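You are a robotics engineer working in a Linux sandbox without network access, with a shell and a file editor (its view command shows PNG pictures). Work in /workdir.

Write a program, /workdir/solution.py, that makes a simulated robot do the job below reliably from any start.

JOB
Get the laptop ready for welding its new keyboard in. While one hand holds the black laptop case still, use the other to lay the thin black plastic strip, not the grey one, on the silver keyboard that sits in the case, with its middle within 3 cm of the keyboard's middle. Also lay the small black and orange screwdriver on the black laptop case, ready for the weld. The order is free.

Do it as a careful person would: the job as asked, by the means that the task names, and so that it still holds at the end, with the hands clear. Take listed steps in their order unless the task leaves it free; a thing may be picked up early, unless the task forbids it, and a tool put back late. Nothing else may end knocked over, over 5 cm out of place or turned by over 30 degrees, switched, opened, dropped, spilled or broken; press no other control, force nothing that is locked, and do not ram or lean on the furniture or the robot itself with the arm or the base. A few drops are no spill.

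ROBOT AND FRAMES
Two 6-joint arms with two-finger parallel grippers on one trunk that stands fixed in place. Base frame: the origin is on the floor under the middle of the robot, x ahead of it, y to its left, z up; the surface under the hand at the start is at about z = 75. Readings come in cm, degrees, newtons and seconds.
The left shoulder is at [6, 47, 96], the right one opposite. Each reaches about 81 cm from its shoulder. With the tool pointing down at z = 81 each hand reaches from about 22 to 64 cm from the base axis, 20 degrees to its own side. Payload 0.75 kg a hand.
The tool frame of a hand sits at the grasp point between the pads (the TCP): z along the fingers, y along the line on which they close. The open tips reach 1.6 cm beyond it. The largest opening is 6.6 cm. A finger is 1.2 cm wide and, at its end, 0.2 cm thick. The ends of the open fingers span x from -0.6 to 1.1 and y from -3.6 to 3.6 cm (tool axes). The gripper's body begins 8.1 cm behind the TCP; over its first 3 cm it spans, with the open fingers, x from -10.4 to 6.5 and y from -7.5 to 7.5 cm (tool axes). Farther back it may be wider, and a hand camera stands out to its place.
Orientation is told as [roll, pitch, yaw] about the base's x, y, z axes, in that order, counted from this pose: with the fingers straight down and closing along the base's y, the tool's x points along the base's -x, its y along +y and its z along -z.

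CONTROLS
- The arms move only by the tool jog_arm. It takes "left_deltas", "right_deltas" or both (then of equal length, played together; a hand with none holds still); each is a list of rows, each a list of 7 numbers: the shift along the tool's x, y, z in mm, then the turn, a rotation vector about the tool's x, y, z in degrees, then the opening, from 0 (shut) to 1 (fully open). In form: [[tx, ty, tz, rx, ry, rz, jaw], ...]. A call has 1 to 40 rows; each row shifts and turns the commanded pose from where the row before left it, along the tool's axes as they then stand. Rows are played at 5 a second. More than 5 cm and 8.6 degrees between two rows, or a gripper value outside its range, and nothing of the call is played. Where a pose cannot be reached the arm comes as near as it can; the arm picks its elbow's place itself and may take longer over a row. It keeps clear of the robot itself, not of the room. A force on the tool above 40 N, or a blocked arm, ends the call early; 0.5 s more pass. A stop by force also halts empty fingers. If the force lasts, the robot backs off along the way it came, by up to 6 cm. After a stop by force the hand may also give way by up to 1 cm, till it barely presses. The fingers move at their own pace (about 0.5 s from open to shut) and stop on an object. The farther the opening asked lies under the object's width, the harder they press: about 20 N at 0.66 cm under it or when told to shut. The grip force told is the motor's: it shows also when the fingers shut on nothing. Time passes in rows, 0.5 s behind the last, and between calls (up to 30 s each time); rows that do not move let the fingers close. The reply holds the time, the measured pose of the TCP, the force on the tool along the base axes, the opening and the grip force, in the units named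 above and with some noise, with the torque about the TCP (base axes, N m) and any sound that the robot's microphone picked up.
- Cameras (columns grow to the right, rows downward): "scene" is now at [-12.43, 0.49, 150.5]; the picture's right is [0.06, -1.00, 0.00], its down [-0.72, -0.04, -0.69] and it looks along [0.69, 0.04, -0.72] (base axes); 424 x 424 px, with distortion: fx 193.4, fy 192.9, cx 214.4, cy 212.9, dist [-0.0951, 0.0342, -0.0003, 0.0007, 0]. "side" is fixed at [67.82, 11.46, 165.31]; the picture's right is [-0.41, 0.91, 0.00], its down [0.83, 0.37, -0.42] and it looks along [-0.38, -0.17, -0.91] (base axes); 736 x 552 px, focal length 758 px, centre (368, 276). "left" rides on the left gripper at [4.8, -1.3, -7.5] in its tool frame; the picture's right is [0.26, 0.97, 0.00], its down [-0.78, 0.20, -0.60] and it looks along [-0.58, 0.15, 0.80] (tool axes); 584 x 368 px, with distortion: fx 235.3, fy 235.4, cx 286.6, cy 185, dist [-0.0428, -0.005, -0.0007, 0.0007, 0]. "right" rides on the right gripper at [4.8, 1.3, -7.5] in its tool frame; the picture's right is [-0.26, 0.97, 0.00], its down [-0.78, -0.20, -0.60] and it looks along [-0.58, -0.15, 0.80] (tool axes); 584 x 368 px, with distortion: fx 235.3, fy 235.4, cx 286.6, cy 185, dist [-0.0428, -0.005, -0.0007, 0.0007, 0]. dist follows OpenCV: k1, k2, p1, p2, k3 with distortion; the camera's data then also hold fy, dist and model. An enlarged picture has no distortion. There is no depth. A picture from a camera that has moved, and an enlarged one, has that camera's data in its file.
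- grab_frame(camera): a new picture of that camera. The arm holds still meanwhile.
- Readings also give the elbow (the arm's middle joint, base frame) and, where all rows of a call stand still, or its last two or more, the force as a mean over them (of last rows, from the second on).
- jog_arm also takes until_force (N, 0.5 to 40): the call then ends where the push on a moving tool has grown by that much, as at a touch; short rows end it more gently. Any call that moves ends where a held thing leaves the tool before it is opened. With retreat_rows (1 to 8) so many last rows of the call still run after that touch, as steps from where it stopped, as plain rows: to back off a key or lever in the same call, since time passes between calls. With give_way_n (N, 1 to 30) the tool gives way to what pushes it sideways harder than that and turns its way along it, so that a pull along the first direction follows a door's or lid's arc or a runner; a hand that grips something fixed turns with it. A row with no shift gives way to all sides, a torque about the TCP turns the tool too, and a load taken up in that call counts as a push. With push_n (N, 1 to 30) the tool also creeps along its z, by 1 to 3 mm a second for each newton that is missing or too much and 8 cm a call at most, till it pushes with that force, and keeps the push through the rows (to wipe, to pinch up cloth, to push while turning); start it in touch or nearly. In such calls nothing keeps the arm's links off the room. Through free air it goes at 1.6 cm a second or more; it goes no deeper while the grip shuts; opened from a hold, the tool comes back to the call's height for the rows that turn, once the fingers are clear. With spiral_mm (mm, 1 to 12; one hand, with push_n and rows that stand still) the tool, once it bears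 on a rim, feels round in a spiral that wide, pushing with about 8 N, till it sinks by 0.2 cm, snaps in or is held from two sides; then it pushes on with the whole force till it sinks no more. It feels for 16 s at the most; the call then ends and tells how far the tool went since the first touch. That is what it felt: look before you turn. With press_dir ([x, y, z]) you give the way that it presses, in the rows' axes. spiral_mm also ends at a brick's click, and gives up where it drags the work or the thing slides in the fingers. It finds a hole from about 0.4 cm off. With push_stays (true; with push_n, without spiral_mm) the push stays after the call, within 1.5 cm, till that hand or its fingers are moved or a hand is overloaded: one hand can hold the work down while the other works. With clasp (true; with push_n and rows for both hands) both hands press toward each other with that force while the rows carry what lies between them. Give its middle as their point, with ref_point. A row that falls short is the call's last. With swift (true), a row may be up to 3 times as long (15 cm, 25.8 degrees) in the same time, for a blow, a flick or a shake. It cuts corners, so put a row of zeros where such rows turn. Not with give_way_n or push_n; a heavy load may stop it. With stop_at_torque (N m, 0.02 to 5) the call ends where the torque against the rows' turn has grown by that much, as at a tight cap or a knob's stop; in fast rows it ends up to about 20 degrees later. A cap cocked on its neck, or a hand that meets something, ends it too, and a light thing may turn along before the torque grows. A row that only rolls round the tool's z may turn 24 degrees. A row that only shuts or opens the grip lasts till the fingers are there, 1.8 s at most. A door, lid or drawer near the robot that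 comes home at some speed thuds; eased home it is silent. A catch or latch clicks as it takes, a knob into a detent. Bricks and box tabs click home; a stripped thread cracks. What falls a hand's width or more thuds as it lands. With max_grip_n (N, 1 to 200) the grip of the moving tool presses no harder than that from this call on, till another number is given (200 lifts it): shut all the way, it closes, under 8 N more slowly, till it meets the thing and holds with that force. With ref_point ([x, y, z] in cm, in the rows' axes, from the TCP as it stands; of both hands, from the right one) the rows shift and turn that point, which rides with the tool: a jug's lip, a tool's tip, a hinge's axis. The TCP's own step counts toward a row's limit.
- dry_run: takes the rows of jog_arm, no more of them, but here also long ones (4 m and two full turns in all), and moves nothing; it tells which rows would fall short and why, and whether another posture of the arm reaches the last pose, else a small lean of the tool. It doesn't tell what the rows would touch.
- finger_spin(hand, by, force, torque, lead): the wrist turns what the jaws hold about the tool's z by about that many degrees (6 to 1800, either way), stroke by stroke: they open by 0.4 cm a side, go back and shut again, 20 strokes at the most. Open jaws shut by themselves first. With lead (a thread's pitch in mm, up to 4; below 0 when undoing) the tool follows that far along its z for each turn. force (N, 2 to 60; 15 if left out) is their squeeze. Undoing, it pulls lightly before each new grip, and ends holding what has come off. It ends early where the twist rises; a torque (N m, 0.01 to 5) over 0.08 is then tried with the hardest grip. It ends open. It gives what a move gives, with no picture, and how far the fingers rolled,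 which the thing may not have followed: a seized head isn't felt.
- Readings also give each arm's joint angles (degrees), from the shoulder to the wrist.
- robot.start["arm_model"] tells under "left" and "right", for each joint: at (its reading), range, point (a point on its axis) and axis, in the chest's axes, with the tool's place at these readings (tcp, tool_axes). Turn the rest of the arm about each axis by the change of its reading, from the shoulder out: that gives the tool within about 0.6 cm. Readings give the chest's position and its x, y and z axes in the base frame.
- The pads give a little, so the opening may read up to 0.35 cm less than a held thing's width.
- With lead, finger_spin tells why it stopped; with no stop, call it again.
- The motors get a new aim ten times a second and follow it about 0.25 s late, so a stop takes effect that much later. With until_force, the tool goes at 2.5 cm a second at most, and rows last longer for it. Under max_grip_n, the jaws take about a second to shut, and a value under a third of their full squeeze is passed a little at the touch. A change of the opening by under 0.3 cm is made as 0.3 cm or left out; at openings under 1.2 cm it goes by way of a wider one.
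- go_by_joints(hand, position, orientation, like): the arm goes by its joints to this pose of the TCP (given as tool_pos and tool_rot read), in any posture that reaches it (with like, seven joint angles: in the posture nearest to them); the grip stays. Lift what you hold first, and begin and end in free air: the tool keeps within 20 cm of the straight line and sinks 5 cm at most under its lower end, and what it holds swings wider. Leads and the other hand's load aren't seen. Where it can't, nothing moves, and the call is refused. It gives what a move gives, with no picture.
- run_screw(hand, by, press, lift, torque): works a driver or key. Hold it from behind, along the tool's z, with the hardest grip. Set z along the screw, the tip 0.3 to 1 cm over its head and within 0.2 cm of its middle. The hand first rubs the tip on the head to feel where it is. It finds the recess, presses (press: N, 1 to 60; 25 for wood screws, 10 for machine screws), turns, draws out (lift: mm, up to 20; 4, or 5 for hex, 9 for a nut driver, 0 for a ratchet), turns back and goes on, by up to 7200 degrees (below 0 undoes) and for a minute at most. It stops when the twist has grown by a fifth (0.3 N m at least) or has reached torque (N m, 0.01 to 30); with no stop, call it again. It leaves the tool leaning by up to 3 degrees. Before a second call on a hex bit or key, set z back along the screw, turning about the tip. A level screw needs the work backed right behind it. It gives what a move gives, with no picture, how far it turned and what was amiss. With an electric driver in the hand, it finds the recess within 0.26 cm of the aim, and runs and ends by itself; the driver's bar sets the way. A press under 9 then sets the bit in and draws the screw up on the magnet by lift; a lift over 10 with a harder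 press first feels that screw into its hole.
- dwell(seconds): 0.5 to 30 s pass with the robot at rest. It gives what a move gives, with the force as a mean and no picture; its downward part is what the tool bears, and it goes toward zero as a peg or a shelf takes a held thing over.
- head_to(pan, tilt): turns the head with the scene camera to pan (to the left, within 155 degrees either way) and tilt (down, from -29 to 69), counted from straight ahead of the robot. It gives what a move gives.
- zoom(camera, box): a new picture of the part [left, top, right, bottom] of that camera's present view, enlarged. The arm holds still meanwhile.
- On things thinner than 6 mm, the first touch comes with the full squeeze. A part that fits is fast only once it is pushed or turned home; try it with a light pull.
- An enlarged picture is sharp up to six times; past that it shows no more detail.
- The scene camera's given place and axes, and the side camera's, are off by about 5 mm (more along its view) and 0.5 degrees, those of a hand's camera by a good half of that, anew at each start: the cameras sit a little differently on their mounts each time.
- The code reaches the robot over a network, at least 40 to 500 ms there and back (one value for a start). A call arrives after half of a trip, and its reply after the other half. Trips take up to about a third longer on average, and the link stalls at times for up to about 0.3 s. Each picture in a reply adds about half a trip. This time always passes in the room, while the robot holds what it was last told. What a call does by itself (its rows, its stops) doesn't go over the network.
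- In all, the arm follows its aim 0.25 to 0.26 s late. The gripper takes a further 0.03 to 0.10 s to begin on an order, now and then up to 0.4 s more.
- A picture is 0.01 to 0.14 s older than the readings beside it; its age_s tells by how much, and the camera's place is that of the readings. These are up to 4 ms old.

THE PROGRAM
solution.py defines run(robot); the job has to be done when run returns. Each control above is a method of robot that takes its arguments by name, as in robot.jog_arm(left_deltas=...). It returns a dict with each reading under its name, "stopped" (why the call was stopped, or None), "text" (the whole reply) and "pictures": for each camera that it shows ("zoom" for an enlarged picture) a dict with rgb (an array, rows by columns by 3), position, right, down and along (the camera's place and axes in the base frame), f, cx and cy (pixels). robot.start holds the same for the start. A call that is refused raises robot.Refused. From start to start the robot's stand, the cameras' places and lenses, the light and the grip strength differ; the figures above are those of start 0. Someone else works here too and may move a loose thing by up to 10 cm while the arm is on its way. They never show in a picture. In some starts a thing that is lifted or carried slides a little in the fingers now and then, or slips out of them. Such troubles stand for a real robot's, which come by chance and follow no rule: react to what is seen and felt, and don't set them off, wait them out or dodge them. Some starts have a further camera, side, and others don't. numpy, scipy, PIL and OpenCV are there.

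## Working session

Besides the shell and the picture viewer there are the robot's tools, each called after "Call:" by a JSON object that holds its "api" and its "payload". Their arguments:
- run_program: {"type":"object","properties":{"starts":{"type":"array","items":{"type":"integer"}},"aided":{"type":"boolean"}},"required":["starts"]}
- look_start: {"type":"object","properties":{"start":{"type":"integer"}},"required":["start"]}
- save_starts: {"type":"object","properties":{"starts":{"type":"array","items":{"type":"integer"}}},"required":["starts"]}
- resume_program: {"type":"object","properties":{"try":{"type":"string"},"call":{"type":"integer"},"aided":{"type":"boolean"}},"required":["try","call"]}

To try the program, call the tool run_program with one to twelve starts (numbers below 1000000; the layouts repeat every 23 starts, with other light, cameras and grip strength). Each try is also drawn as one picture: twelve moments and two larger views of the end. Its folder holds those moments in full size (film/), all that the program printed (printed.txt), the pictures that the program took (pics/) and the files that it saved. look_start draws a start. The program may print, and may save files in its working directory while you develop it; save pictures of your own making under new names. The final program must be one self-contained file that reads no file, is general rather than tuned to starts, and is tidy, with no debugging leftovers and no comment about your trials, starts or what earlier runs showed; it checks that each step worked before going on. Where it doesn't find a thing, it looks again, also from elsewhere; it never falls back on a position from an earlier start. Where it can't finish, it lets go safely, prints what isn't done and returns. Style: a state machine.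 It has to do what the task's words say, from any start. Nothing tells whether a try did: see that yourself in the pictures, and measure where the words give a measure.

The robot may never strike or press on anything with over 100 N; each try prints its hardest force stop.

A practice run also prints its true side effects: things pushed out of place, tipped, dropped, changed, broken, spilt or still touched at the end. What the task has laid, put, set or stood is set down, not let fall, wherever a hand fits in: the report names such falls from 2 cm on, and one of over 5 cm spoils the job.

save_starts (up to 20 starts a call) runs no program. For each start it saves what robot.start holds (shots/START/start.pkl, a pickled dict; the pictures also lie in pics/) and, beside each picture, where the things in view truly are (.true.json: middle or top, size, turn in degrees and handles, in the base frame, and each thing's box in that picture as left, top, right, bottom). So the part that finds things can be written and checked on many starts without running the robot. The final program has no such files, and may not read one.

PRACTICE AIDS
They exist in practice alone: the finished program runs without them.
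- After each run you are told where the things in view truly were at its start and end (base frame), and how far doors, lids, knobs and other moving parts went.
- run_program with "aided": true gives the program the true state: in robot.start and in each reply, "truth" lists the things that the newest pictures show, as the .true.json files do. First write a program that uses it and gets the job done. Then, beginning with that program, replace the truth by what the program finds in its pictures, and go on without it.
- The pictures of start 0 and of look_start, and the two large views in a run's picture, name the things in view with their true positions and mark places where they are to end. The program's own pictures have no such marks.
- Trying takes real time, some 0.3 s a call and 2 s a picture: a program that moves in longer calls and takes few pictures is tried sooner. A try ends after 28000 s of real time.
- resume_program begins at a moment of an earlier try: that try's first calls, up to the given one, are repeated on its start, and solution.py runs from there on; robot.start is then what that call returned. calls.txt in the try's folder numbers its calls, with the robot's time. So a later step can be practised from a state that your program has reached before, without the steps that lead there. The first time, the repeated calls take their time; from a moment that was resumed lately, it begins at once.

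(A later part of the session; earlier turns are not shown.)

```bash
cd /workdir; cat > util_truth.py <<'E'
import json,glob,pickle,numpy as np
def truth(s):
    T={}
    for f in glob.glob(f'/workdir/shots/{s}/pics/*.true.json'):
        for t in json.load(open(f))['things']:
            T.setdefault(t['name'],t)
    return T
def start(s): return pickle.load(open(f'/workdir/shots/{s}/start.pkl','rb'))
E
python3 -c "
from util_truth import *
for s in range(40):
    T=truth(s); d=start(s)
    print(s, d['left_tool_pos'],d['right_tool_pos'],d['head pan, tilt'],list(d['pictures']), d['chest position'])
    for n in ['black plastic strip','grey plastic strip','steel pry tool','small screwdriver','laptop top case','new laptop keyboard','silicone repair mat','green soldering iron']:
        t=T.get(n)
        print('    ',n, (t['centre'],t['size'],t['yaw'],t['tilt'],t['foot_top_z']) if t else None)
" > /tmp/t.txt; head -220 /tmp/t.txt
```

```text
0 [42.21, 22.9, 98.68] [33.54, -11.43, 103.18] [3.4, 46.1] ['scene', 'right', 'left', 'side'] [-0.02, -0.0, 95.99]
     black plastic strip ([52.2, 6.8, 75.7], [9.7, 1.8, 0.2], -106.0, 0, [75.6, 75.8])
     grey plastic strip ([58.2, 5.8, 75.6], [9.1, 2.2, 0.2], -97.0, 4, [75.2, 76.1])
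     steel pry tool ([50.4, 0.6, 75.4], [18.3, 0.8, 0.3], -92.0, 0, [75.2, 75.5])
     small screwdriver ([61.1, -9.5, 76.7], [15.8, 2.5, 2.4], 84.0, 4, [75.0, 78.4])
     laptop top case ([37.1, 4.0, 75.6], [35.4, 24.0, 0.9], -90.0, 0, [75.2, 76.1])
     new laptop keyboard ([40.2, 4.3, 75.6], [31.0, 13.0, 0.7], -90.0, 0, [75.2, 75.9])
     silicone repair mat ([45.7, 3.3, 75.4], [45.4, 31.6, 0.8], -90.0, 0, [75.0, 75.8])
     green soldering iron ([36.1, 30.0, 76.3], [22.6, 2.7, 2.7], -72.0, 4, [74.2, 78.5])
1 [34.5, 23.76, 105.66] [27.51, -9.18, 105.88] [19.6, 47.4] ['scene', 'right', 'left', 'side'] [0.0, 0.0, 95.99]
     black plastic strip ([47.2, 11.9, 75.7], [9.7, 1.8, 0.2], -106.0, 0, [75.6, 75.8])
     grey plastic strip ([53.2, 10.9, 75.6], [9.1, 2.2, 0.2], -97.0, 4, [75.2, 76.1])
     steel pry tool ([45.4, 5.6, 75.4], [18.3, 0.8, 0.3], -92.0, 0, [75.2, 75.5])
     small screwdriver ([56.1, -4.5, 76.7], [15.8, 2.5, 2.4], 84.0, 4, [75.0, 78.4])
     laptop top case ([32.1, 9.0, 75.6], [35.4, 24.0, 0.9], -90.0, 0, [75.2, 76.1])
     new laptop keyboard ([35.2, 9.3, 75.6], [31.0, 13.0, 0.7], -90.0, 0, [75.2, 75.9])
     silicone repair mat ([40.7, 8.3, 75.4], [45.4, 31.6, 0.8], -90.0, 0, [75.0, 75.8])
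     green soldering iron ([31.1, 35.0, 76.3], [22.6, 2.7, 2.7], -72.0, 4, [74.2, 78.5])
2 [32.04, 15.12, 103.64] [33.9, -10.17, 102.87] [15.4, 51.2] ['scene', 'right', 'left', 'side'] [-0.01, -0.01, 96.01]
     black plastic strip ([47.2, 6.8, 75.7], [9.7, 1.8, 0.2], -106.0, 0, [75.6, 75.8])
     grey plastic strip ([53.2, 5.8, 75.6], [9.1, 2.2, 0.2], -97.0, 4, [75.2, 76.1])
     steel pry tool ([45.4, 0.6, 75.4], [18.3, 0.8, 0.3], -92.0, 0, [75.2, 75.5])
     small screwdriver ([56.1, -9.5, 76.7], [15.8, 2.5, 2.4], 84.0, 4, [75.0, 78.4])
     laptop top case ([32.1, 4.0, 75.6], [35.4, 24.0, 0.9], -90.0, 0, [75.2, 76.1])
     new laptop keyboard ([35.2, 4.3, 75.6], [31.0, 13.0, 0.7], -90.0, 0, [75.2, 75.9])
     silicone repair mat ([40.7, 3.3, 75.4], [45.4, 31.6, 0.8], -90.0, 0, [75.0, 75.8])
     green soldering iron ([31.1, 30.0, 76.3], [22.6, 2.7, 2.7], -72.0, 4, [74.2, 78.5])
3 [38.32, 16.8, 97.93] [32.67, -13.55, 102.79] [1.6, 42.6] ['scene', 'right', 'left', 'side'] [0.0, 0.0, 96.0]
     black plastic strip ([52.2, 6.8, 75.7], [9.7, 1.8, 0.2], -106.0, 0, [75.6, 75.8])
     grey plastic strip ([58.2, 5.8, 75.6], [9.1, 2.2, 0.2], -97.0, 4, [75.2, 76.1])
     steel pry tool ([50.4, 0.6, 75.4], [18.3, 0.8, 0.3], -92.0, 0, [75.2, 75.5])
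     small screwdriver ([61.1, -9.5, 76.7], [15.8, 2.5, 2.4], 84.0, 4, [75.0, 78.4])
     laptop top case ([37.1, 4.0, 75.6], [35.4, 24.0, 0.9], -90.0, 0, [75.2, 76.1])
     new laptop keyboard ([40.2, 4.3, 75.6], [31.0, 13.0, 0.7], -90.0, 0, [75.2, 75.9])
     silicone repair mat ([45.7, 3.3, 75.4], [45.4, 31.6, 0.8], -90.0, 0, [75.0, 75.8])
     green soldering iron ([36.1, 30.0, 76.3], [22.6, 2.7, 2.7], -72.0, 4, [74.2, 78.5])
4 [43.0, 27.51, 100.54] [28.15, -6.61, 93.3] [-2.9, 49.9] ['scene', 'right', 'left', 'side'] [-0.0, -0.02, 96.0]
     black plastic strip ([47.2, 11.8, 75.7], [9.7, 1.8, 0.2], -106.0, 0, [75.6, 75.8])
     grey plastic strip None
     steel pry tool ([45.4, 5.6, 75.4], [18.3, 0.8, 0.3], -92.0, 0, [75.2, 75.5])
     small screwdriver ([56.1, -4.5, 76.7], [15.8, 2.5, 2.4], 84.0, 4, [75.0, 78.4])
     laptop top case ([32.1, 9.0, 75.6], [35.4, 24.0, 0.9], -90.0, 0, [75.2, 76.1])
     new laptop keyboard ([35.2, 9.3, 75.6], [31.0, 13.0, 0.7], -90.0, 0, [75.2, 75.9])
     silicone repair mat ([40.7, 8.3, 75.4], [45.4, 31.6, 0.8], -90.0, 0, [75.0, 75.8])
     green soldering iron ([31.1, 35.0, 76.3], [22.6, 2.7, 2.7], -72.0, 4, [74.2, 78.5])
5 [38.14, 17.18, 98.76] [33.66, -11.02, 100.35] [-0.1, 59.7] ['scene', 'right', 'left', 'side'] [-0.01, 0.0, 96.02]
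     black plastic strip ([47.2, 6.9, 75.7], [9.7, 1.8, 0.2], -106.0, 0, [75.6, 75.8])
     grey plastic strip ([53.2, 5.9, 75.6], [9.1, 2.2, 0.2], -97.0, 4, [75.2, 76.1])
     steel pry tool ([45.4, 0.6, 75.4], [18.3, 0.8, 0.3], -92.0, 0, [75.2, 75.5])
     small screwdriver ([56.1, -9.5, 76.7], [15.8, 2.5, 2.4], 84.0, 4, [75.0, 78.4])
     laptop top case ([32.1, 4.0, 75.6], [35.4, 24.0, 0.9], -90.0, 0, [75.2, 76.1])
     new laptop keyboard ([35.2, 4.3, 75.6], [31.0, 13.0, 0.7], -90.0, 0, [75.2, 75.9])
     silicone repair mat ([40.7, 3.3, 75.4], [45.4, 31.6, 0.8], -90.0, 0, [75.0, 75.8])
     green soldering iron ([31.1, 30.0, 76.3], [22.6, 2.7, 2.7], -72.0, 4, [74.2, 78.5])
6 [36.53, 20.34, 97.91] [32.35, -14.3, 100.4] [-2.7, 51.0] ['scene', 'right', 'left', 'side'] [-0.01, 0.0, 96.0]
     black plastic strip ([52.2, 6.8, 75.7], [9.7, 1.8, 0.2], -106.0, 0, [75.6, 75.8])
     grey plastic strip ([58.2, 5.8, 75.6], [9.1, 2.2, 0.2], -97.0, 4, [75.2, 76.1])
     steel pry tool ([50.4, 0.6, 75.4], [18.3, 0.8, 0.3], -92.0, 0, [75.2, 75.5])
     small screwdriver ([61.1, -9.5, 76.7], [15.8, 2.5, 2.4], 84.0, 4, [75.0, 78.4])
     laptop top case ([37.1, 4.0, 75.6], [35.4, 24.0, 0.9], -90.0, 0, [75.2, 76.1])
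     new laptop keyboard ([40.2, 4.3, 75.6], [31.0, 13.0, 0.7], -90.0, 0, [75.2, 75.9])
     silicone repair mat ([45.7, 3.3, 75.4], [45.4, 31.6, 0.8], -90.0, 0, [75.0, 75.8])
     green soldering iron ([36.1, 30.0, 76.3], [22.6, 2.7, 2.7], -72.0, 4, [74.2, 78.5])
7 [36.75, 20.01, 100.4] [34.85, -5.93, 99.12] [10.4, 49.1] ['scene', 'right', 'left', 'side'] [0.01, -0.01, 96.01]
     black plastic strip ([47.2, 11.8, 75.7], [9.7, 1.8, 0.2], -106.0, 0, [75.6, 75.8])
     grey plastic strip ([53.2, 10.8, 75.6], [9.1, 2.2, 0.2], -97.0, 4, [75.2, 76.1])
     steel pry tool ([45.4, 5.6, 75.4], [18.3, 0.8, 0.3], -92.0, 0, [75.2, 75.5])
     small screwdriver ([56.1, -4.5, 76.7], [15.8, 2.5, 2.4], 84.0, 4, [75.0, 78.4])
     laptop top case ([32.1, 9.0, 75.6], [35.4, 24.0, 0.9], -90.0, 0, [75.2, 76.1])
     new laptop keyboard ([35.2, 9.3, 75.6], [31.0, 13.0, 0.7], -90.0, 0, [75.2, 75.9])
     silicone repair mat ([40.7, 8.3, 75.4], [45.4, 31.6, 0.8], -90.0, 0, [75.0, 75.8])
     green soldering iron ([31.1, 35.0, 76.3], [22.6, 2.7, 2.7], -72.0, 4, [74.2, 78.5])
8 [32.19, 14.78, 104.32] [39.35, -14.09, 96.11] [14.3, 61.4] ['scene', 'right', 'left', 'side'] [0.0, -0.01, 96.01]
     black plastic strip ([47.2, 6.9, 75.7], [9.7, 1.8, 0.2], -106.0, 0, [75.6, 75.8])
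     grey plastic strip ([53.2, 5.9, 75.6], [9.1, 2.2, 0.2], -97.0, 4, [75.2, 76.1])
     steel pry tool ([45.4, 0.6, 75.4], [18.3, 0.8, 0.3], -92.0, 0, [75.2, 75.5])
     small screwdriver ([56.1, -9.5, 76.7], [15.8, 2.5, 2.4], 84.0, 4, [75.0, 78.4])
     laptop top case ([32.1, 4.0, 75.6], [35.4, 24.0, 0.9], -90.0, 0, [75.2, 76.1])
     new laptop keyboard ([35.2, 4.3, 75.6], [31.0, 13.0, 0.7], -90.0, 0, [75.2, 75.9])
     silicone repair mat ([40.7, 3.3, 75.4], [45.4, 31.6, 0.8], -90.0, 0, [75.0, 75.8])
     green soldering iron ([31.1, 30.0, 76.3], [22.6, 2.7, 2.7], -72.0, 4, [74.2, 78.5])
9 [35.97, 21.38, 98.78] [27.93, -7.81, 105.99] [-5.5, 57.7] ['scene', 'right', 'left', 'side'] [-0.0, -0.01, 96.0]
     black plastic strip ([52.2, 6.8, 75.7], [9.7, 1.8, 0.2], -106.0, 0, [75.6, 75.8])
     grey plastic strip ([58.2, 5.8, 75.6], [9.1, 2.2, 0.2], -97.0, 4, [75.2, 76.1])
     steel pry tool ([50.4, 0.6, 75.4], [18.3, 0.8, 0.3], -92.0, 0, [75.2, 75.5])
     small screwdriver ([61.1, -9.5, 76.7], [15.8, 2.5, 2.4], 84.0, 4, [75.0, 78.4])
     laptop top case ([37.1, 4.0, 75.6], [35.4, 24.0, 0.9], -90.0, 0, [75.2, 76.1])
     new laptop keyboard ([40.2, 4.3, 75.6], [31.0, 13.0, 0.7], -90.0, 0, [75.2, 75.9])
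     silicone repair mat ([45.7, 3.3, 75.4], [45.4, 31.6, 0.8], -90.0, 0, [75.0, 75.8])
     green soldering iron ([36.1, 30.0, 76.3], [22.6, 2.7, 2.7], -72.0, 4, [74.2, 78.5])
10 [42.48, 24.72, 96.21] [34.29, -8.59, 101.92] [4.1, 54.2] ['scene', 'right', 'left', 'side'] [-0.02, 0.01, 96.0]
     black plastic strip ([47.2, 11.8, 75.7], [9.7, 1.8, 0.2], -106.0, 0, [75.6, 75.8])
     grey plastic strip ([53.2, 10.8, 75.6], [9.1, 2.2, 0.2], -97.0, 4, [75.2, 76.1])
     steel pry tool ([45.4, 5.6, 75.4], [18.3, 0.8, 0.3], -92.0, 0, [75.2, 75.5])
     small screwdriver ([56.1, -4.5, 76.7], [15.8, 2.5, 2.4], 84.0, 4, [75.0, 78.4])
     laptop top case ([32.1, 9.0, 75.6], [35.4, 24.0, 0.9], -90.0, 0, [75.2, 76.1])
     new laptop keyboard ([35.2, 9.3, 75.6], [31.0, 13.0, 0.7], -90.0, 0, [75.2, 75.9])
     silicone repair mat ([40.7, 8.3, 75.4], [45.4, 31.6, 0.8], -90.0, 0, [75.0, 75.8])
     green soldering iron ([31.1, 35.0, 76.3], [22.6, 2.7, 2.7], -72.0, 4, [74.2, 78.5])
11 [31.69, 15.88, 105.46] [32.35, -14.34, 101.82] [7.4, 56.8] ['scene', 'right', 'left', 'side'] [0.0, -0.0, 95.97]
     black plastic strip ([47.2, 6.8, 75.7], [9.7, 1.8, 0.2], -106.0, 0, [75.6, 75.8])
     grey plastic strip None
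     steel pry tool ([45.4, 0.6, 75.4], [18.3, 0.8, 0.3], -92.0, 0, [75.2, 75.5])
     small screwdriver ([56.1, -9.5, 76.7], [15.8, 2.5, 2.4], 84.0, 4, [75.0, 78.4])
     laptop top case ([32.1, 4.0, 75.6], [35.4, 24.0, 0.9], -90.0, 0, [75.2, 76.1])
     new laptop keyboard ([35.2, 4.3, 75.6], [31.0, 13.0, 0.7], -90.0, 0, [75.2, 75.9])
     silicone repair mat ([40.7, 3.3, 75.4], [45.4, 31.6, 0.8], -90.0, 0, [75.0, 75.8])
     green soldering iron ([31.1, 30.0, 76.3], [22.6, 2.7, 2.7], -72.0, 4, [74.2, 78.5])
12 [37.31, 28.65, 105.35] [34.68, -6.94, 97.14] [-0.9, 54.0] ['scene', 'right', 'left', 'side'] [0.0, 0.0, 96.0]
     black plastic strip ([47.2, 11.8, 75.7], [9.7, 1.8, 0.2], -106.0, 0, [75.6, 75.8])
     grey plastic strip None
     steel pry tool ([45.4, 5.6, 75.4], [18.3, 0.8, 0.3], -92.0, 0, [75.2, 75.5])
     small screwdriver ([56.1, -4.5, 76.7], [15.8, 2.5, 2.4], 84.0, 4, [75.0, 78.4])
     laptop top case ([32.1, 9.0, 75.6], [35.4, 24.0, 0.9], -90.0, 0, [75.2, 76.1])
     new laptop keyboard ([35.2, 9.3, 75.6], [31.0, 13.0, 0.7], -90.0, 0, [75.2, 75.9])
     silicone repair mat ([40.7, 8.3, 75.4], [45.4, 31.6, 0.8], -90.0, 0, [75.0, 75.8])
     green soldering iron ([31.1, 35.0, 76.3], [22.6, 2.7, 2.7], -72.0, 4, [74.2, 78.5])
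13 [38.46, 16.27, 96.89] [38.05, -17.27, 96.72] [1.4, 57.3] ['scene', 'right', 'left', 'side'] [-0.0, -0.01, 96.01]
     black plastic strip ([47.2, 6.8, 75.7], [9.7, 1.8, 0.2], -106.0, 0, [75.6, 75.8])
     grey plastic strip ([53.2, 5.8, 75.6], [9.1, 2.2, 0.2], -97.0, 4, [75.2, 76.1])
     steel pry tool ([45.4, 0.6, 75.4], [18.3, 0.8, 0.3], -92.0, 0, [75.2, 75.5])
     small screwdriver ([56.1, -9.5, 76.7], [15.8, 2.5, 2.4], 84.0, 4, [75.0, 78.4])
     laptop top case ([32.1, 4.0, 75.6], [35.4, 24.0, 0.9], -90.0, 0, [75.2, 76.1])
     new laptop keyboard ([35.2, 4.3, 75.6], [31.0, 13.0, 0.7], -90.0, 0, [75.2, 75.9])
     silicone repair mat ([40.7, 3.3, 75.4], [45.4, 31.6, 0.8], -90.0, 0, [75.0, 75.8])
     green soldering iron ([31.1, 30.0, 76.3], [22.6, 2.7, 2.7], -72.0, 4, [74.2, 78.5])
14 [31.46, 16.36, 104.6] [33.29, -12.06, 103.21] [15.4, 51.3] ['scene', 'right', 'left', 'side'] [0.01, -0.01, 96.0]
     black plastic strip ([47.2, 6.9, 75.7], [9.7, 1.8, 0.2], -106.0, 0, [75.6, 75.8])
     grey plastic strip None
     steel pry tool ([45.4, 0.6, 75.4], [18.3, 0.8, 0.3], -92.0, 0, [75.2, 75.5])
     small screwdriver ([56.1, -9.5, 76.7], [15.8, 2.5, 2.4], 84.0, 4, [75.0, 78.4])
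     laptop top case ([32.1, 4.0, 75.6], [35.4, 24.0, 0.9], -90.0, 0, [75.2, 76.1])
     new laptop keyboard ([35.2, 4.3, 75.6], [31.0, 13.0, 0.7], -90.0, 0, [75.2, 75.9])
     silicone repair mat ([40.7, 3.3, 75.4], [45.4, 31.6, 0.8], -90.0, 0, [75.0, 75.8])
     green soldering iron ([31.1, 30.0, 76.3], [22.6, 2.7, 2.7], -72.0, 4, [74.2, 78.5])
15 [32.57, 14.01, 102.85] [32.78, -13.35, 100.05] [-1.4, 60.6] ['scene', 'right', 'left', 'side'] [-0.01, 0.01, 96.0]
     black plastic strip ([47.2, 6.9, 75.7], [9.7, 1.8, 0.2], -106.0, 0, [75.6, 75.8])
     grey plastic strip None
     steel pry tool ([45.4, 0.6, 75.4], [18.3, 0.8, 0.3], -92.0, 0, [75.2, 75.5])
     small screwdriver ([56.1, -9.5, 76.7], [15.8, 2.5, 2.4], 84.0, 4, [75.0, 78.4])
     laptop top case ([32.1, 4.0, 75.6], [35.4, 24.0, 0.9], -90.0, 0, [75.2, 76.1])
     new laptop keyboard ([35.2, 4.3, 75.6], [31.0, 13.0, 0.7], -90.0, 0, [75.2, 75.9])
     silicone repair mat ([40.7, 3.3, 75.4], [45.4, 31.6, 0.8], -90.0, 0, [75.0, 75.8])
     green soldering iron ([31.1, 30.0, 76.3], [22.6, 2.7, 2.7], -72.0, 4, [74.2, 78.5])
16 [35.87, 21.47, 105.66] [31.68, -15.8, 105.52] [-3.5, 48.6] ['scene', 'right', 'left', 'side'] [0.0, -0.02, 96.0]
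     black plastic strip ([47.2, 6.8, 75.7], [9.7, 1.8, 0.2], -106.0, 0, [75.6, 75.8])
     grey plastic strip None
     steel pry tool ([45.4, 0.6, 75.4], [18.3, 0.8, 0.3], -92.0, 0, [75.2, 75.5])
     small screwdriver ([56.1, -9.5, 76.7], [15.8, 2.5, 2.4], 84.0, 4, [75.0, 78.4])
     laptop top case ([32.1, 4.0, 75.6], [35.4, 24.0, 0.9], -90.0, 0, [75.2, 76.1])
     new laptop keyboard ([35.2, 4.3, 75.6], [31.0, 13.0, 0.7], -90.0, 0, [75.2, 75.9])
     silicone repair mat ([40.7, 3.3, 75.4], [45.4, 31.6, 0.8], -90.0, 0, [75.0, 75.8])
     green soldering iron ([31.1, 30.0, 76.3], [22.6, 2.7, 2.7], -72.0, 4, [74.2, 78.5])
17 [33.3, 12.08, 99.91] [38.5, -16.31, 98.09] [6.6, 46.0] ['scene', 'right', 'left', 'side'] [0.01, -0.0, 96.0]
     black plastic strip ([47.2, 6.8, 75.7], [9.7, 1.8, 0.2], -106.0, 0, [75.6, 75.8])
     grey plastic strip ([53.2, 5.8, 75.6], [9.1, 2.2, 0.2], -97.0, 4, [75.2, 76.1])
     steel pry tool ([45.4, 0.6, 75.4], [18.3, 0.8, 0.3], -92.0, 0, [75.2, 75.5])
     small screwdriver ([56.1, -9.5, 76.7], [15.8, 2.5, 2.4], 84.0, 4, [75.0, 78.4])
     laptop top case ([32.1, 4.0, 75.6], [35.4, 24.0, 0.9], -90.0, 0, [75.2, 76.1])
     new laptop keyboard ([35.2, 4.3, 75.6], [31.0, 13.0, 0.7], -90.0, 0, [75.2, 75.9])
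     silicone repair mat ([40.7, 3.3, 75.4], [45.4, 31.6, 0.8], -90.0, 0, [75.0, 75.8])
     green soldering iron ([31.1, 30.0, 76.3], [22.6, 2.7, 2.7], -72.0, 4, [74.2, 78.5])
18 [36.83, 19.76, 101.04] [37.44, -18.67, 102.29] [-10.4, 57.0] ['scene', 'right', 'left', 'side'] [0.0, 0.0, 96.0]
     black plastic strip ([47.2, 6.8, 75.7], [9.7, 1.8, 0.2], -106.0, 0, [75.6, 75.8])
     grey plastic strip ([53.2, 5.8, 75.6], [9.1, 2.2, 0.2], -97.0, 4, [75.2, 76.1])
     steel pry tool ([45.4, 0.6, 75.4], [18.3, 0.8, 0.3], -92.0, 0, [75.2, 75.5])
     small screwdriver ([56.1, -9.5, 76.7], [15.8, 2.5, 2.4], 84.0, 4, [75.0, 78.4])
     laptop top case ([32.1, 4.0, 75.6], [35.4, 24.0, 0.9], -90.0, 0, [75.2, 76.1])
     new laptop keyboard ([35.2, 4.3, 75.6], [31.0, 13.0, 0.7], -90.0, 0, [75.2, 75.9])
     silicone repair mat ([40.7, 3.3, 75.4], [45.4, 31.6, 0.8], -90.0, 0, [75.0, 75.8])
     green soldering iron ([31.1, 30.0, 76.3], [22.6, 2.7, 2.7], -72.0, 4, [74.2, 78.5])
19 [32.63, 13.84, 99.47] [33.17, -12.44, 103.09] [-10.5, 60.4] ['scene', 'right', 'left', 'side'] [-0.0, 0.01, 95.99]
     black plastic strip ([47.2, 6.9, 75.7], [9.7, 1.8, 0.2], -106.0, 0, [75.6, 75.8])
     grey plastic strip ([53.2, 5.9, 75.6], [9.1, 2.2, 0.2], -97.0, 4, [75.2, 76.1])
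     steel pry tool ([45.4, 0.6, 75.4], [18.3, 0.8, 0.3], -92.0, 0, [75.2, 75.5])
     small screwdriver ([56.1, -9.5, 76.7], [15.8, 2.5, 2.4], 84.0, 4, [75.0, 78.4])
     laptop top case ([32.1, 4.0, 75.6], [35.4, 24.0, 0.9], -90.0, 0, [75.2, 76.1])
     new laptop keyboard ([35.2, 4.3, 75.6], [31.0, 13.0, 0.7], -90.0, 0, [75.2, 75.9])
     silicone repair mat ([40.7, 3.3, 75.4], [45.4, 31.6, 0.8], -90.0, 0, [75.0, 75.8])
     green soldering iron ([31.1, 30.0, 76.3], [22.6, 2.7, 2.7], -72.0, 4, [74.2, 78.5])
20 [37.39, 18.65, 99.46] [38.49, -16.2, 97.16] [8.9, 59.8] ['scene', 'right', 'left', 'side'] [-0.0, -0.0, 96.0]
     black plastic strip ([47.2, 6.8, 75.7], [9.7, 1.8, 0.2], -106.0, 0, [75.6, 75.8])
     grey plastic strip None
     steel pry tool ([45.4, 0.6, 75.4], [18.3, 0.8, 0.3], -92.0, 0, [75.2, 75.5])
     small screwdriver ([56.1, -9.5, 76.7], [15.8, 2.5, 2.4], 84.0, 4, [75.0, 78.4])
     laptop top case ([32.1, 4.0, 75.6], [35.4, 24.0, 0.9], -90.0, 0, [75.2, 76.1])
     new laptop keyboard ([35.2, 4.3, 75.6], [31.0, 13.0, 0.7], -90.0, 0, [75.2, 75.9])
     silicone repair mat ([40.7, 3.3, 75.4], [45.4, 31.6, 0.8], -90.0, 0, [75.0, 75.8])
     green soldering iron ([31.1, 30.0, 76.3], [22.6, 2.7, 2.7], -72.0, 4, [74.2, 78.5])
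21 [36.44, 20.59, 103.3] [32.0, -15.21, 104.93] [-5.7, 51.9] ['scene', 'right', 'left', 'side'] [-0.03, 0.02, 95.98]
     black plastic strip ([47.2, 6.8, 75.7], [9.7, 1.8, 0.2], -106.0, 0, [75.6, 75.8])
     grey plastic strip ([53.2, 5.8, 75.6], [9.1, 2.2, 0.2], -97.0, 4, [75.2, 76.1])
     steel pry tool ([45.4, 0.6, 75.4], [18.3, 0.8, 0.3], -92.0, 0, [75.2, 75.5])
     small screwdriver ([56.1, -9.5, 76.7], [15.8, 2.5, 2.4], 84.0, 4, [75.0, 78.4])
     laptop top case ([32.1, 4.0, 75.6], [35.4, 24.0, 0.9], -90.0, 0, [75.2, 76.1])
     new laptop keyboard ([35.2, 4.3, 75.6], [31.0, 13.0, 0.7], -90.0, 0, [75.2, 75.9])
     silicone repair mat ([40.7, 3.3, 75.4], [45.4, 31.6, 0.8], -90.0, 0, [75.0, 75.8])
     green soldering iron ([31.1, 30.0, 76.3], [22.6, 2.7, 2.7], -72.0, 4, [74.2, 78.5])
22 [38.84, 15.55, 97.06] [38.66, -15.83, 98.17] [7.5, 49.5] ['scene', 'right', 'left', 'side'] [-0.01, -0.0, 95.99]
     black plastic strip ([47.2, 6.8, 75.7], [9.7, 1.8, 0.2], -106.0, 0, [75.6, 75.8])
     grey plastic strip ([53.2, 5.8, 75.6], [9.1, 2.2, 0.2], -97.0, 4, [75.2, 76.1])
     steel pry tool ([45.4, 0.6, 75.4], [18.3, 0.8, 0.3], -92.0, 0, [75.2, 75.5])
     small screwdriver ([56.1, -9.5, 76.7], [15.8, 2.5, 2.4], 84.0, 4, [75.0, 78.4])
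     laptop top case ([32.1, 4.0, 75.6], [35.4, 24.0, 0.9], -90.0, 0, [75.2, 76.1])
     new laptop keyboard ([35.2, 4.3, 75.6], [31.0, 13.0, 0.7], -90.0, 0, [75.2, 75.9])
     silicone repair mat ([40.7, 3.3, 75.4], [45.4, 31.6, 0.8], -90.0, 0, [75.0, 75.8])
     green soldering iron ([31.1, 30.0, 76.3], [22.6, 2.7, 2.7], -72.0, 4, [74.2, 78.5])
23 [37.69, 18.11, 98.6] [32.89, -13.09, 98.72] [5.5, 61.4] ['scene', 'right', 'left', 'side'] [-0.01, 0.01, 96.0]
     black plastic strip ([52.2, 6.8, 75.7], [9.7, 1.8, 0.2], -106.0, 0, [75.6, 75.8])
     grey plastic strip ([58.2, 5.8, 75.6], [9.1, 2.2, 0.2], -97.0, 4, [75.2, 76.1])
     steel pry tool ([50.4, 0.6, 75.4], [18.3, 0.8, 0.3], -92.0, 0, [75.2, 75.5])
     small screwdriver ([61.1, -9.5, 76.7], [15.8, 2.5, 2.4], 84.0, 4, [75.0, 78.4])
     laptop top case ([37.1, 4.0, 75.6], [35.4, 24.0, 0.9], -90.0, 0, [75.2, 76.1])
     new laptop keyboard ([40.2, 4.3, 75.6], [31.0, 13.0, 0.7], -90.0, 0, [75.2, 75.9])
     silicone repair mat ([45.7, 3.3, 75.4], [45.4, 31.6, 0.8], -90.0, 0, [75.0, 75.8])
     green soldering iron ([36.1, 30.0, 76.3], [22.6, 2.7, 2.7], -72.0, 4, [74.2, 78.5])
24 [48.3, 32.08, 96.01] [39.44, -13.84, 97.18] [13.9, 63.3] ['scene', 'right', 'left', 'side'] [0.0, 0.0, 96.01]
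     black plastic strip ([47.2, 11.9, 75.7], [9.7, 1.8, 0.2], -106.0, 0, [75.6, 75.8])
     grey plastic strip None
     steel pry tool None
```

View /workdir/shots/0/pics/000_side.png

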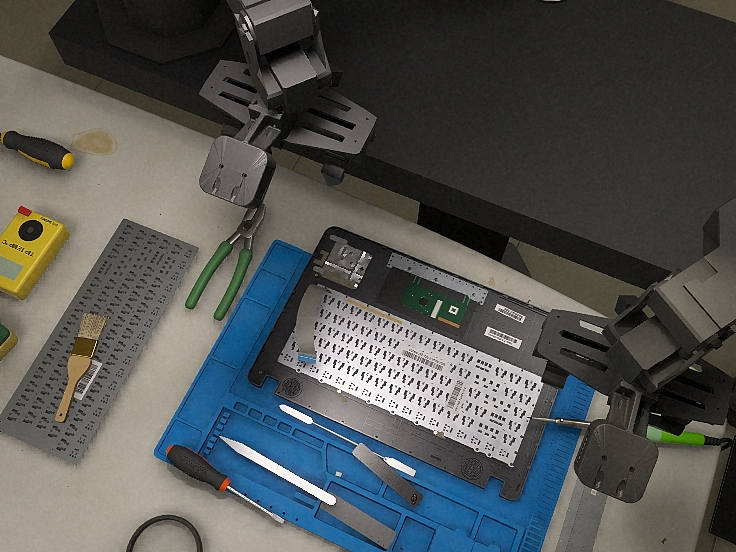

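```bash
cd /workdir; mkdir -p v; python3 -c "
from util_truth import *
from PIL import Image
im=Image.open('shots/0/pics/000_side.png').crop((140,360,480,552)).resize((1360,768),Image.LANCZOS); im.save('v/a.png')
W=Image.new('RGB',(736*2,552*2))
for i,s in enumerate([1,2,5,8]):
    W.paste(Image.open(f'shots/{s}/pics/000_side.png'),((i%2)*736,(i//2)*552))
W.save('v/b.png')
import collections
c=collections.Counter()
for s in range(40):
    T=truth(s); d=start(s)
    c[(tuple(np.round(T['laptop top case']['centre'])),tuple(np.round(np.array(T['black plastic strip']['centre'])-T['laptop top case']['centre'])) if 'black plastic strip' in T else None, 'side' in d['pictures'])]+=1
for k,v in c.items(): print([float(x) for x in k[0]],k[1] and [float(x) for x in k[1]],k[2],v)
names=set()
for s in range(40): names|=set(truth(s))
print(names)
"
```

```text
[37.0, 4.0, 76.0] [15.0, 3.0, 0.0] True 8
[32.0, 9.0, 76.0] [15.0, 3.0, 0.0] True 10
[32.0, 4.0, 76.0] [15.0, 3.0, 0.0] True 22
{'pliers', 'third parts box lid', 'steel tweezers', 'small wooden brush', 'green soldering iron', 'steel pry tool', 'old laptop keyboard', 'soldering iron stand', 'grey plastic strip', 'small screwdriver', 'first parts box lid', 'new laptop keyboard', 'laptop top case', 'second parts box lid', 'steel bracket', 'black plastic strip', 'keyboard flat lead end', 'magnifying glass', 'silicone repair mat', 'keyboard flat lead', 'tweezers arm'}
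```

View /workdir/v/a.png

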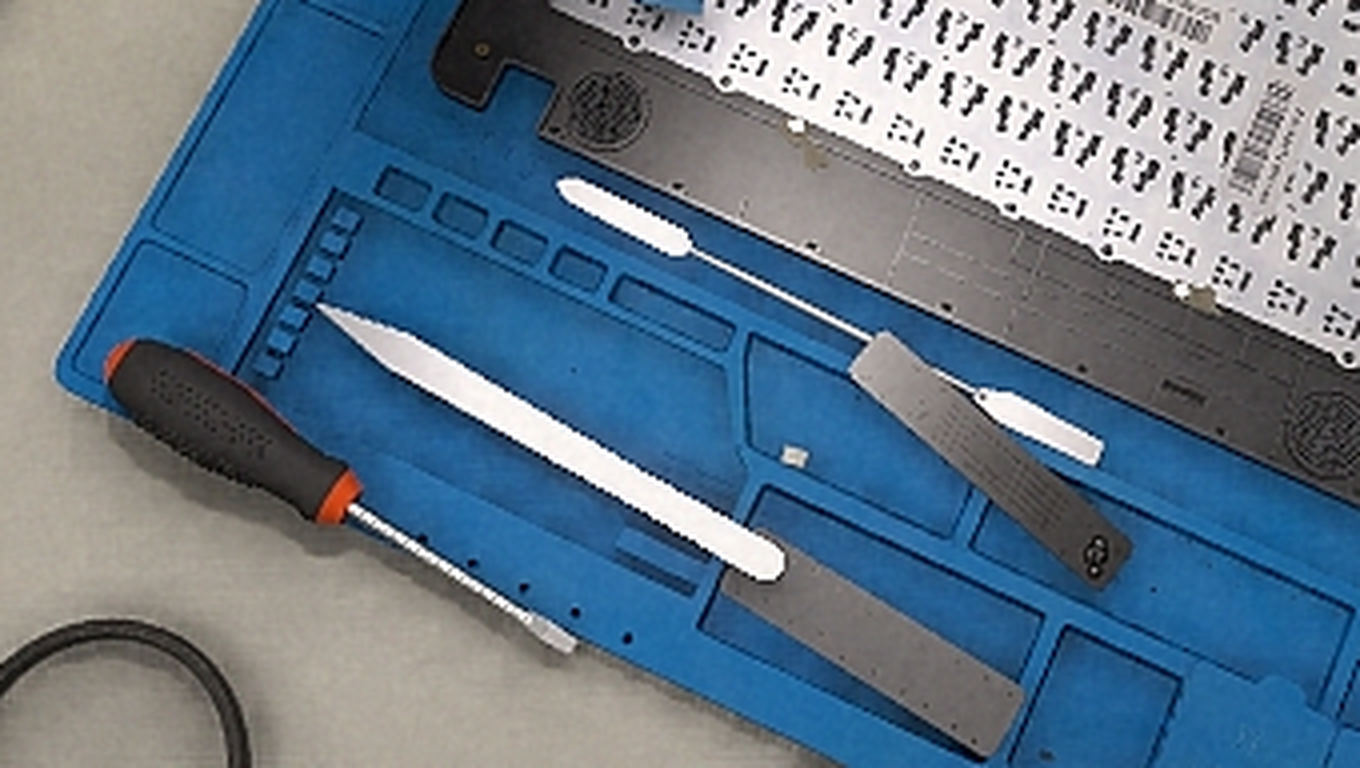

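View /workdir/v/b.png

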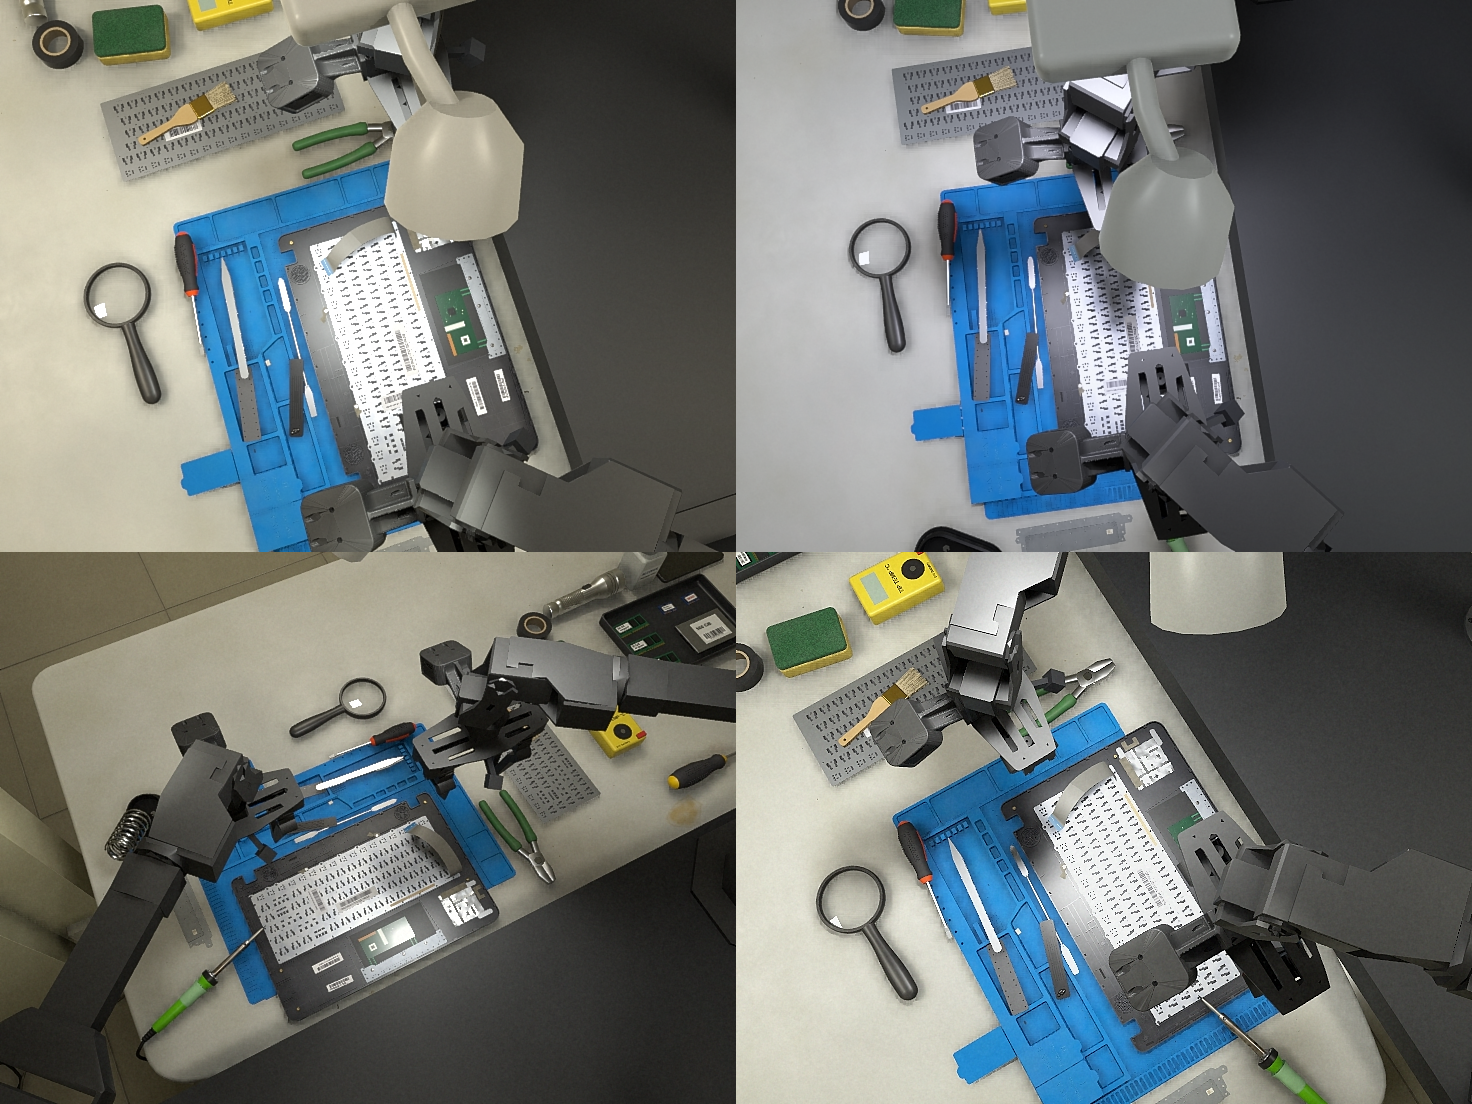

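```bash
cd /workdir; cat > solution.py <<'E'
import numpy as np, time
def show(r,tag):
    print('-----',tag)
    print(r['text'])
    print('keys',[k for k in r if k not in('text',)], 'stopped',r['stopped'])
    for c,p in r.get('pictures',{}).items():
        print(c,{a:(b.shape if hasattr(b,'shape') and b.ndim>1 else b) for a,b in p.items()})
def run(robot):
    print([a for a in dir(robot) if not a.startswith('_')])
    r=robot.zoom(camera='scene',box=[160,180,280,300]); show(r,'zoom')
    r=robot.zoom(camera='scene',box=[180,190,250,240]); show(r,'zoom')
    r=robot.jog_arm(left_deltas=[[0,-20,0,0,0,0,0.5]]*5); show(r,'jog')
    r=robot.dwell(seconds=1); show(r,'dwell')
    r=robot.jog_arm(left_deltas=[[0,0,0,0,0,0,0.5]]); show(r,'jog0')
    r=robot.jog_arm(left_deltas=[[0,0,0,0,0,0,0.5]]); show(r,'jog0')
    r=robot.grab_frame(camera='left'); show(r,'grab')
    r=robot.zoom(camera='left',box=[0,0,584,368]); show(r,'zoom')
    r=robot.zoom(camera='left',box=[146,40,438,224]); show(r,'zoom')
    r=robot.dry_run(left_deltas=[[-150,-60,210,0,0,0,0.5],[0,0,0,0,0,106,0.5]]); show(r,'dry')
    r=robot.head_to(pan=0,tilt=55); show(r,'head')
E
```

```text
(no output)
```

Call:
{"api": "run_program", "payload": {"starts": [0], "aided": true}}

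```text
start 0: the program ran to its end; ended at 9 s after 11 calls; force stops 0; side effects: none; picture: runs/003_start0/film.png
truly, at the start (base frame, cm): black plastic strip middle [52.2, 6.8, 75.7], turned -106.0 degrees; laptop top case middle [37.1, 4.0, 75.6], turned -90.0 degrees; new laptop keyboard middle [40.2, 4.3, 75.6], turned -90.0 degrees; small screwdriver middle [61.1, -9.5, 76.7], turned 84.0 degrees; green soldering iron middle [36.1, 30.0, 76.3], turned -72.0 degrees; steel bracket middle [48.5, 29.2, 75.1], turned -90.0 degrees; keyboard flat lead middle [36.7, -10.4, 77.8], turned to -0.1 degrees (shut -25.0, open 150.0); keyboard flat lead end middle [42.0, -8.6, 78.3], turned to -0.0 degrees (shut -25.0, open 150.0); first parts box lid middle [58.0, 21.1, 75.9], turned to -0.0 degrees (shut 0.0, open 186.0); second parts box lid middle [58.0, 16.6, 75.9], turned to -0.0 degrees (shut 0.0, open 186.0); pliers middle [34.9, -22.2, 75.8], turned -178.0 degrees; silicone repair mat middle [45.7, 3.3, 75.4], turned -90.0 degrees; soldering iron stand middle [63.0, 31.1, 79.7], turned -117.0 degrees; grey plastic strip middle [58.2, 5.8, 75.6], turned -97.0 degrees; steel pry tool middle [50.4, 0.6, 75.4], turned -92.0 degrees; third parts box lid middle [65.0, 12.5, 75.5], turned to 185.6 degrees (shut 0.0, open 186.0)
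truly, at the end (base frame, cm): black plastic strip middle [52.2, 6.8, 75.7], turned -106.0 degrees; laptop top case middle [37.1, 4.0, 75.6], turned -90.0 degrees; new laptop keyboard middle [40.2, 4.3, 75.6], turned -90.0 degrees; small screwdriver middle [61.1, -9.5, 76.7], turned 84.0 degrees; keyboard flat lead middle [36.7, -10.4, 77.8], turned to -0.1 degrees (shut -25.0, open 150.0); silicone repair mat middle [45.7, 3.3, 75.4], turned -90.0 degrees; keyboard flat lead end middle [42.0, -8.6, 78.3], turned to -0.0 degrees (shut -25.0, open 150.0); steel pry tool middle [50.4, 0.6, 75.4], turned -92.0 degrees; second parts box lid middle [58.0, 16.6, 75.9], turned to -0.0 degrees (shut 0.0, open 186.0); green soldering iron middle [36.1, 30.0, 76.3], turned -72.0 degrees; plastic chip middle [54.4, 1.6, 75.3], turned -82.0 degrees; pliers middle [34.9, -22.2, 75.8], turned -178.0 degrees; grey plastic strip middle [58.2, 5.8, 75.6], turned -97.0 degrees; first parts box lid middle [58.0, 21.1, 75.9], turned to -0.0 degrees (shut 0.0, open 186.0); steel bracket middle [48.5, 29.2, 75.1], turned -90.0 degrees; tweezers arm middle [57.0, -4.6, 76.1], turned to -0.0 degrees (shut 0.0, open 3.0)
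truly, parts that move: keyboard flat lead turns from -25 (shut) to 150 (open) degrees: -0.1 at the start, -0.1 to -0.1 on the way, -0.1 at the end; keyboard flat lead end turns from -25 (shut) to 150 (open) degrees: -0 at the start, -0 to -0 on the way, -0 at the end; first parts box lid turns from 0 (shut) to 186 (open) degrees: -0 at the start, -0 to -0 on the way, -0 at the end; second parts box lid turns from 0 (shut) to 186 (open) degrees: -0 at the start, -0 to -0 on the way, -0 at the end; third parts box lid turns from 0 (shut) to 186 (open) degrees: 185.6 at the start, 185.6 to 185.6 on the way, 185.6 at the end; tweezers arm turns from 0 (shut) to 3 (open) degrees: -0 at the start, -0 to -0 on the way, -0 at the end
ng': array([ 0.5739,  0.1609, -0.8029]), 'f': 235.3, 'cx': 286.6, 'cy': 185.0, 'fy': 235.4, 'dist': array([-0.0428, -0.005 , -0.0007,  0.0007,  0.    ]), 'model': 'radial', 'age_s': 0.036, 'rgb': (368, 584, 3)}
----- zoom
0.79 times; it has an f, cx and cy of its own
keys ['stopped', '0.79 times; it has an f, cx and cy of its own', 'truth', 'pictures'] stopped None
zoom {'position': array([ 37.48,  11.91, 106.57]), 'right': array([-0.2528,  0.9675,  0.013 ]), 'down': array([0.7789, 0.1955, 0.5959]), 'along': array([ 0.574 ,  0.1608, -0.8029]), 'f': 187.0, 'cx': 282.7, 'cy': 185.6, 'age_s': 0.017, 'rgb': (372, 584, 3)}
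----- zoom
1.92 times; it has an f, cx and cy of its own
keys ['stopped', '1.92 times; it has an f, cx and cy of its own', 'truth', 'pictures'] stopped None
zoom {'position': array([ 37.48,  11.91, 106.57]), 'right': array([-0.2527,  0.9675,  0.0129]), 'down': array([0.7788, 0.1955, 0.596 ]), 'along': array([ 0.574 ,  0.1607, -0.8029]), 'f': 452.9, 'cx': 281.2, 'cy': 292.5, 'age_s': 0.041, 'rgb': (372, 584, 3)}
----- dry
left hand would fall short: row 1, 2 (row 1: joint 2 at its end (1 is at the shoulder); short by 8.5 cm and 0.0 degrees; no clear posture reaches the last pose from here; it does with the tool turned by [-8.0, -29.0, 0.0] degrees about the base axes)
keys ['stopped', 'left hand would fall short', 'truth', 'pictures'] stopped None
----- head
time: 9.1
left_tool_pos: [42.26, 13.14, 99.1]
left_tool_rot: [0.6, 0.3, -0.2]
left_ft_force: [-10.1, 10.1, -4.1]
left_ft_torque: [-0.21, -0.16, -0.06]
left_grip_width: 3.29
left_grasp_force: 0.0
left_joint angles: [43.1, 29.2, 0.0, 61.3, -0.2, 90.2, 42.9]
left_elbow: [20.5, 33.4, 119.3]
right_tool_pos: [33.51, -11.44, 103.11]
right_tool_rot: [-0.6, 0.4, 0.1]
right_ft_force: [2.6, 3.7, 2.4]
right_ft_torque: [-0.17, 0.18, 0.04]
right_grip_width: 6.61
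right_grasp_force: 0.0
right_joint angles: [52.3, 18.6, 0.0, 70.3, -0.1, 91.8, 52.2]
right_elbow: [15.29, -35.01, 122.5]
chest position: [-0.02, -0.0, 95.99]
chest axes: [[1.0, 0.0, 0.0], [0.0, 1.0, 0.0], [0.0, 0.0, 1.0]]
head pan, tilt: [0.0, 54.9]
keys ['stopped', 'time', 'left_tool_pos', 'left_tool_rot', 'left_ft_force', 'left_ft_torque', 'left_grip_width', 'left_grasp_force', 'left_joint angles', 'left_elbow', 'right_tool_pos', 'right_tool_rot', 'right_ft_force', 'right_ft_torque', 'right_grip_width', 'right_grasp_force', 'right_joint angles', 'right_elbow', 'chest position', 'chest axes', 'head pan, tilt', 'truth', 'pictures'] stopped None
```

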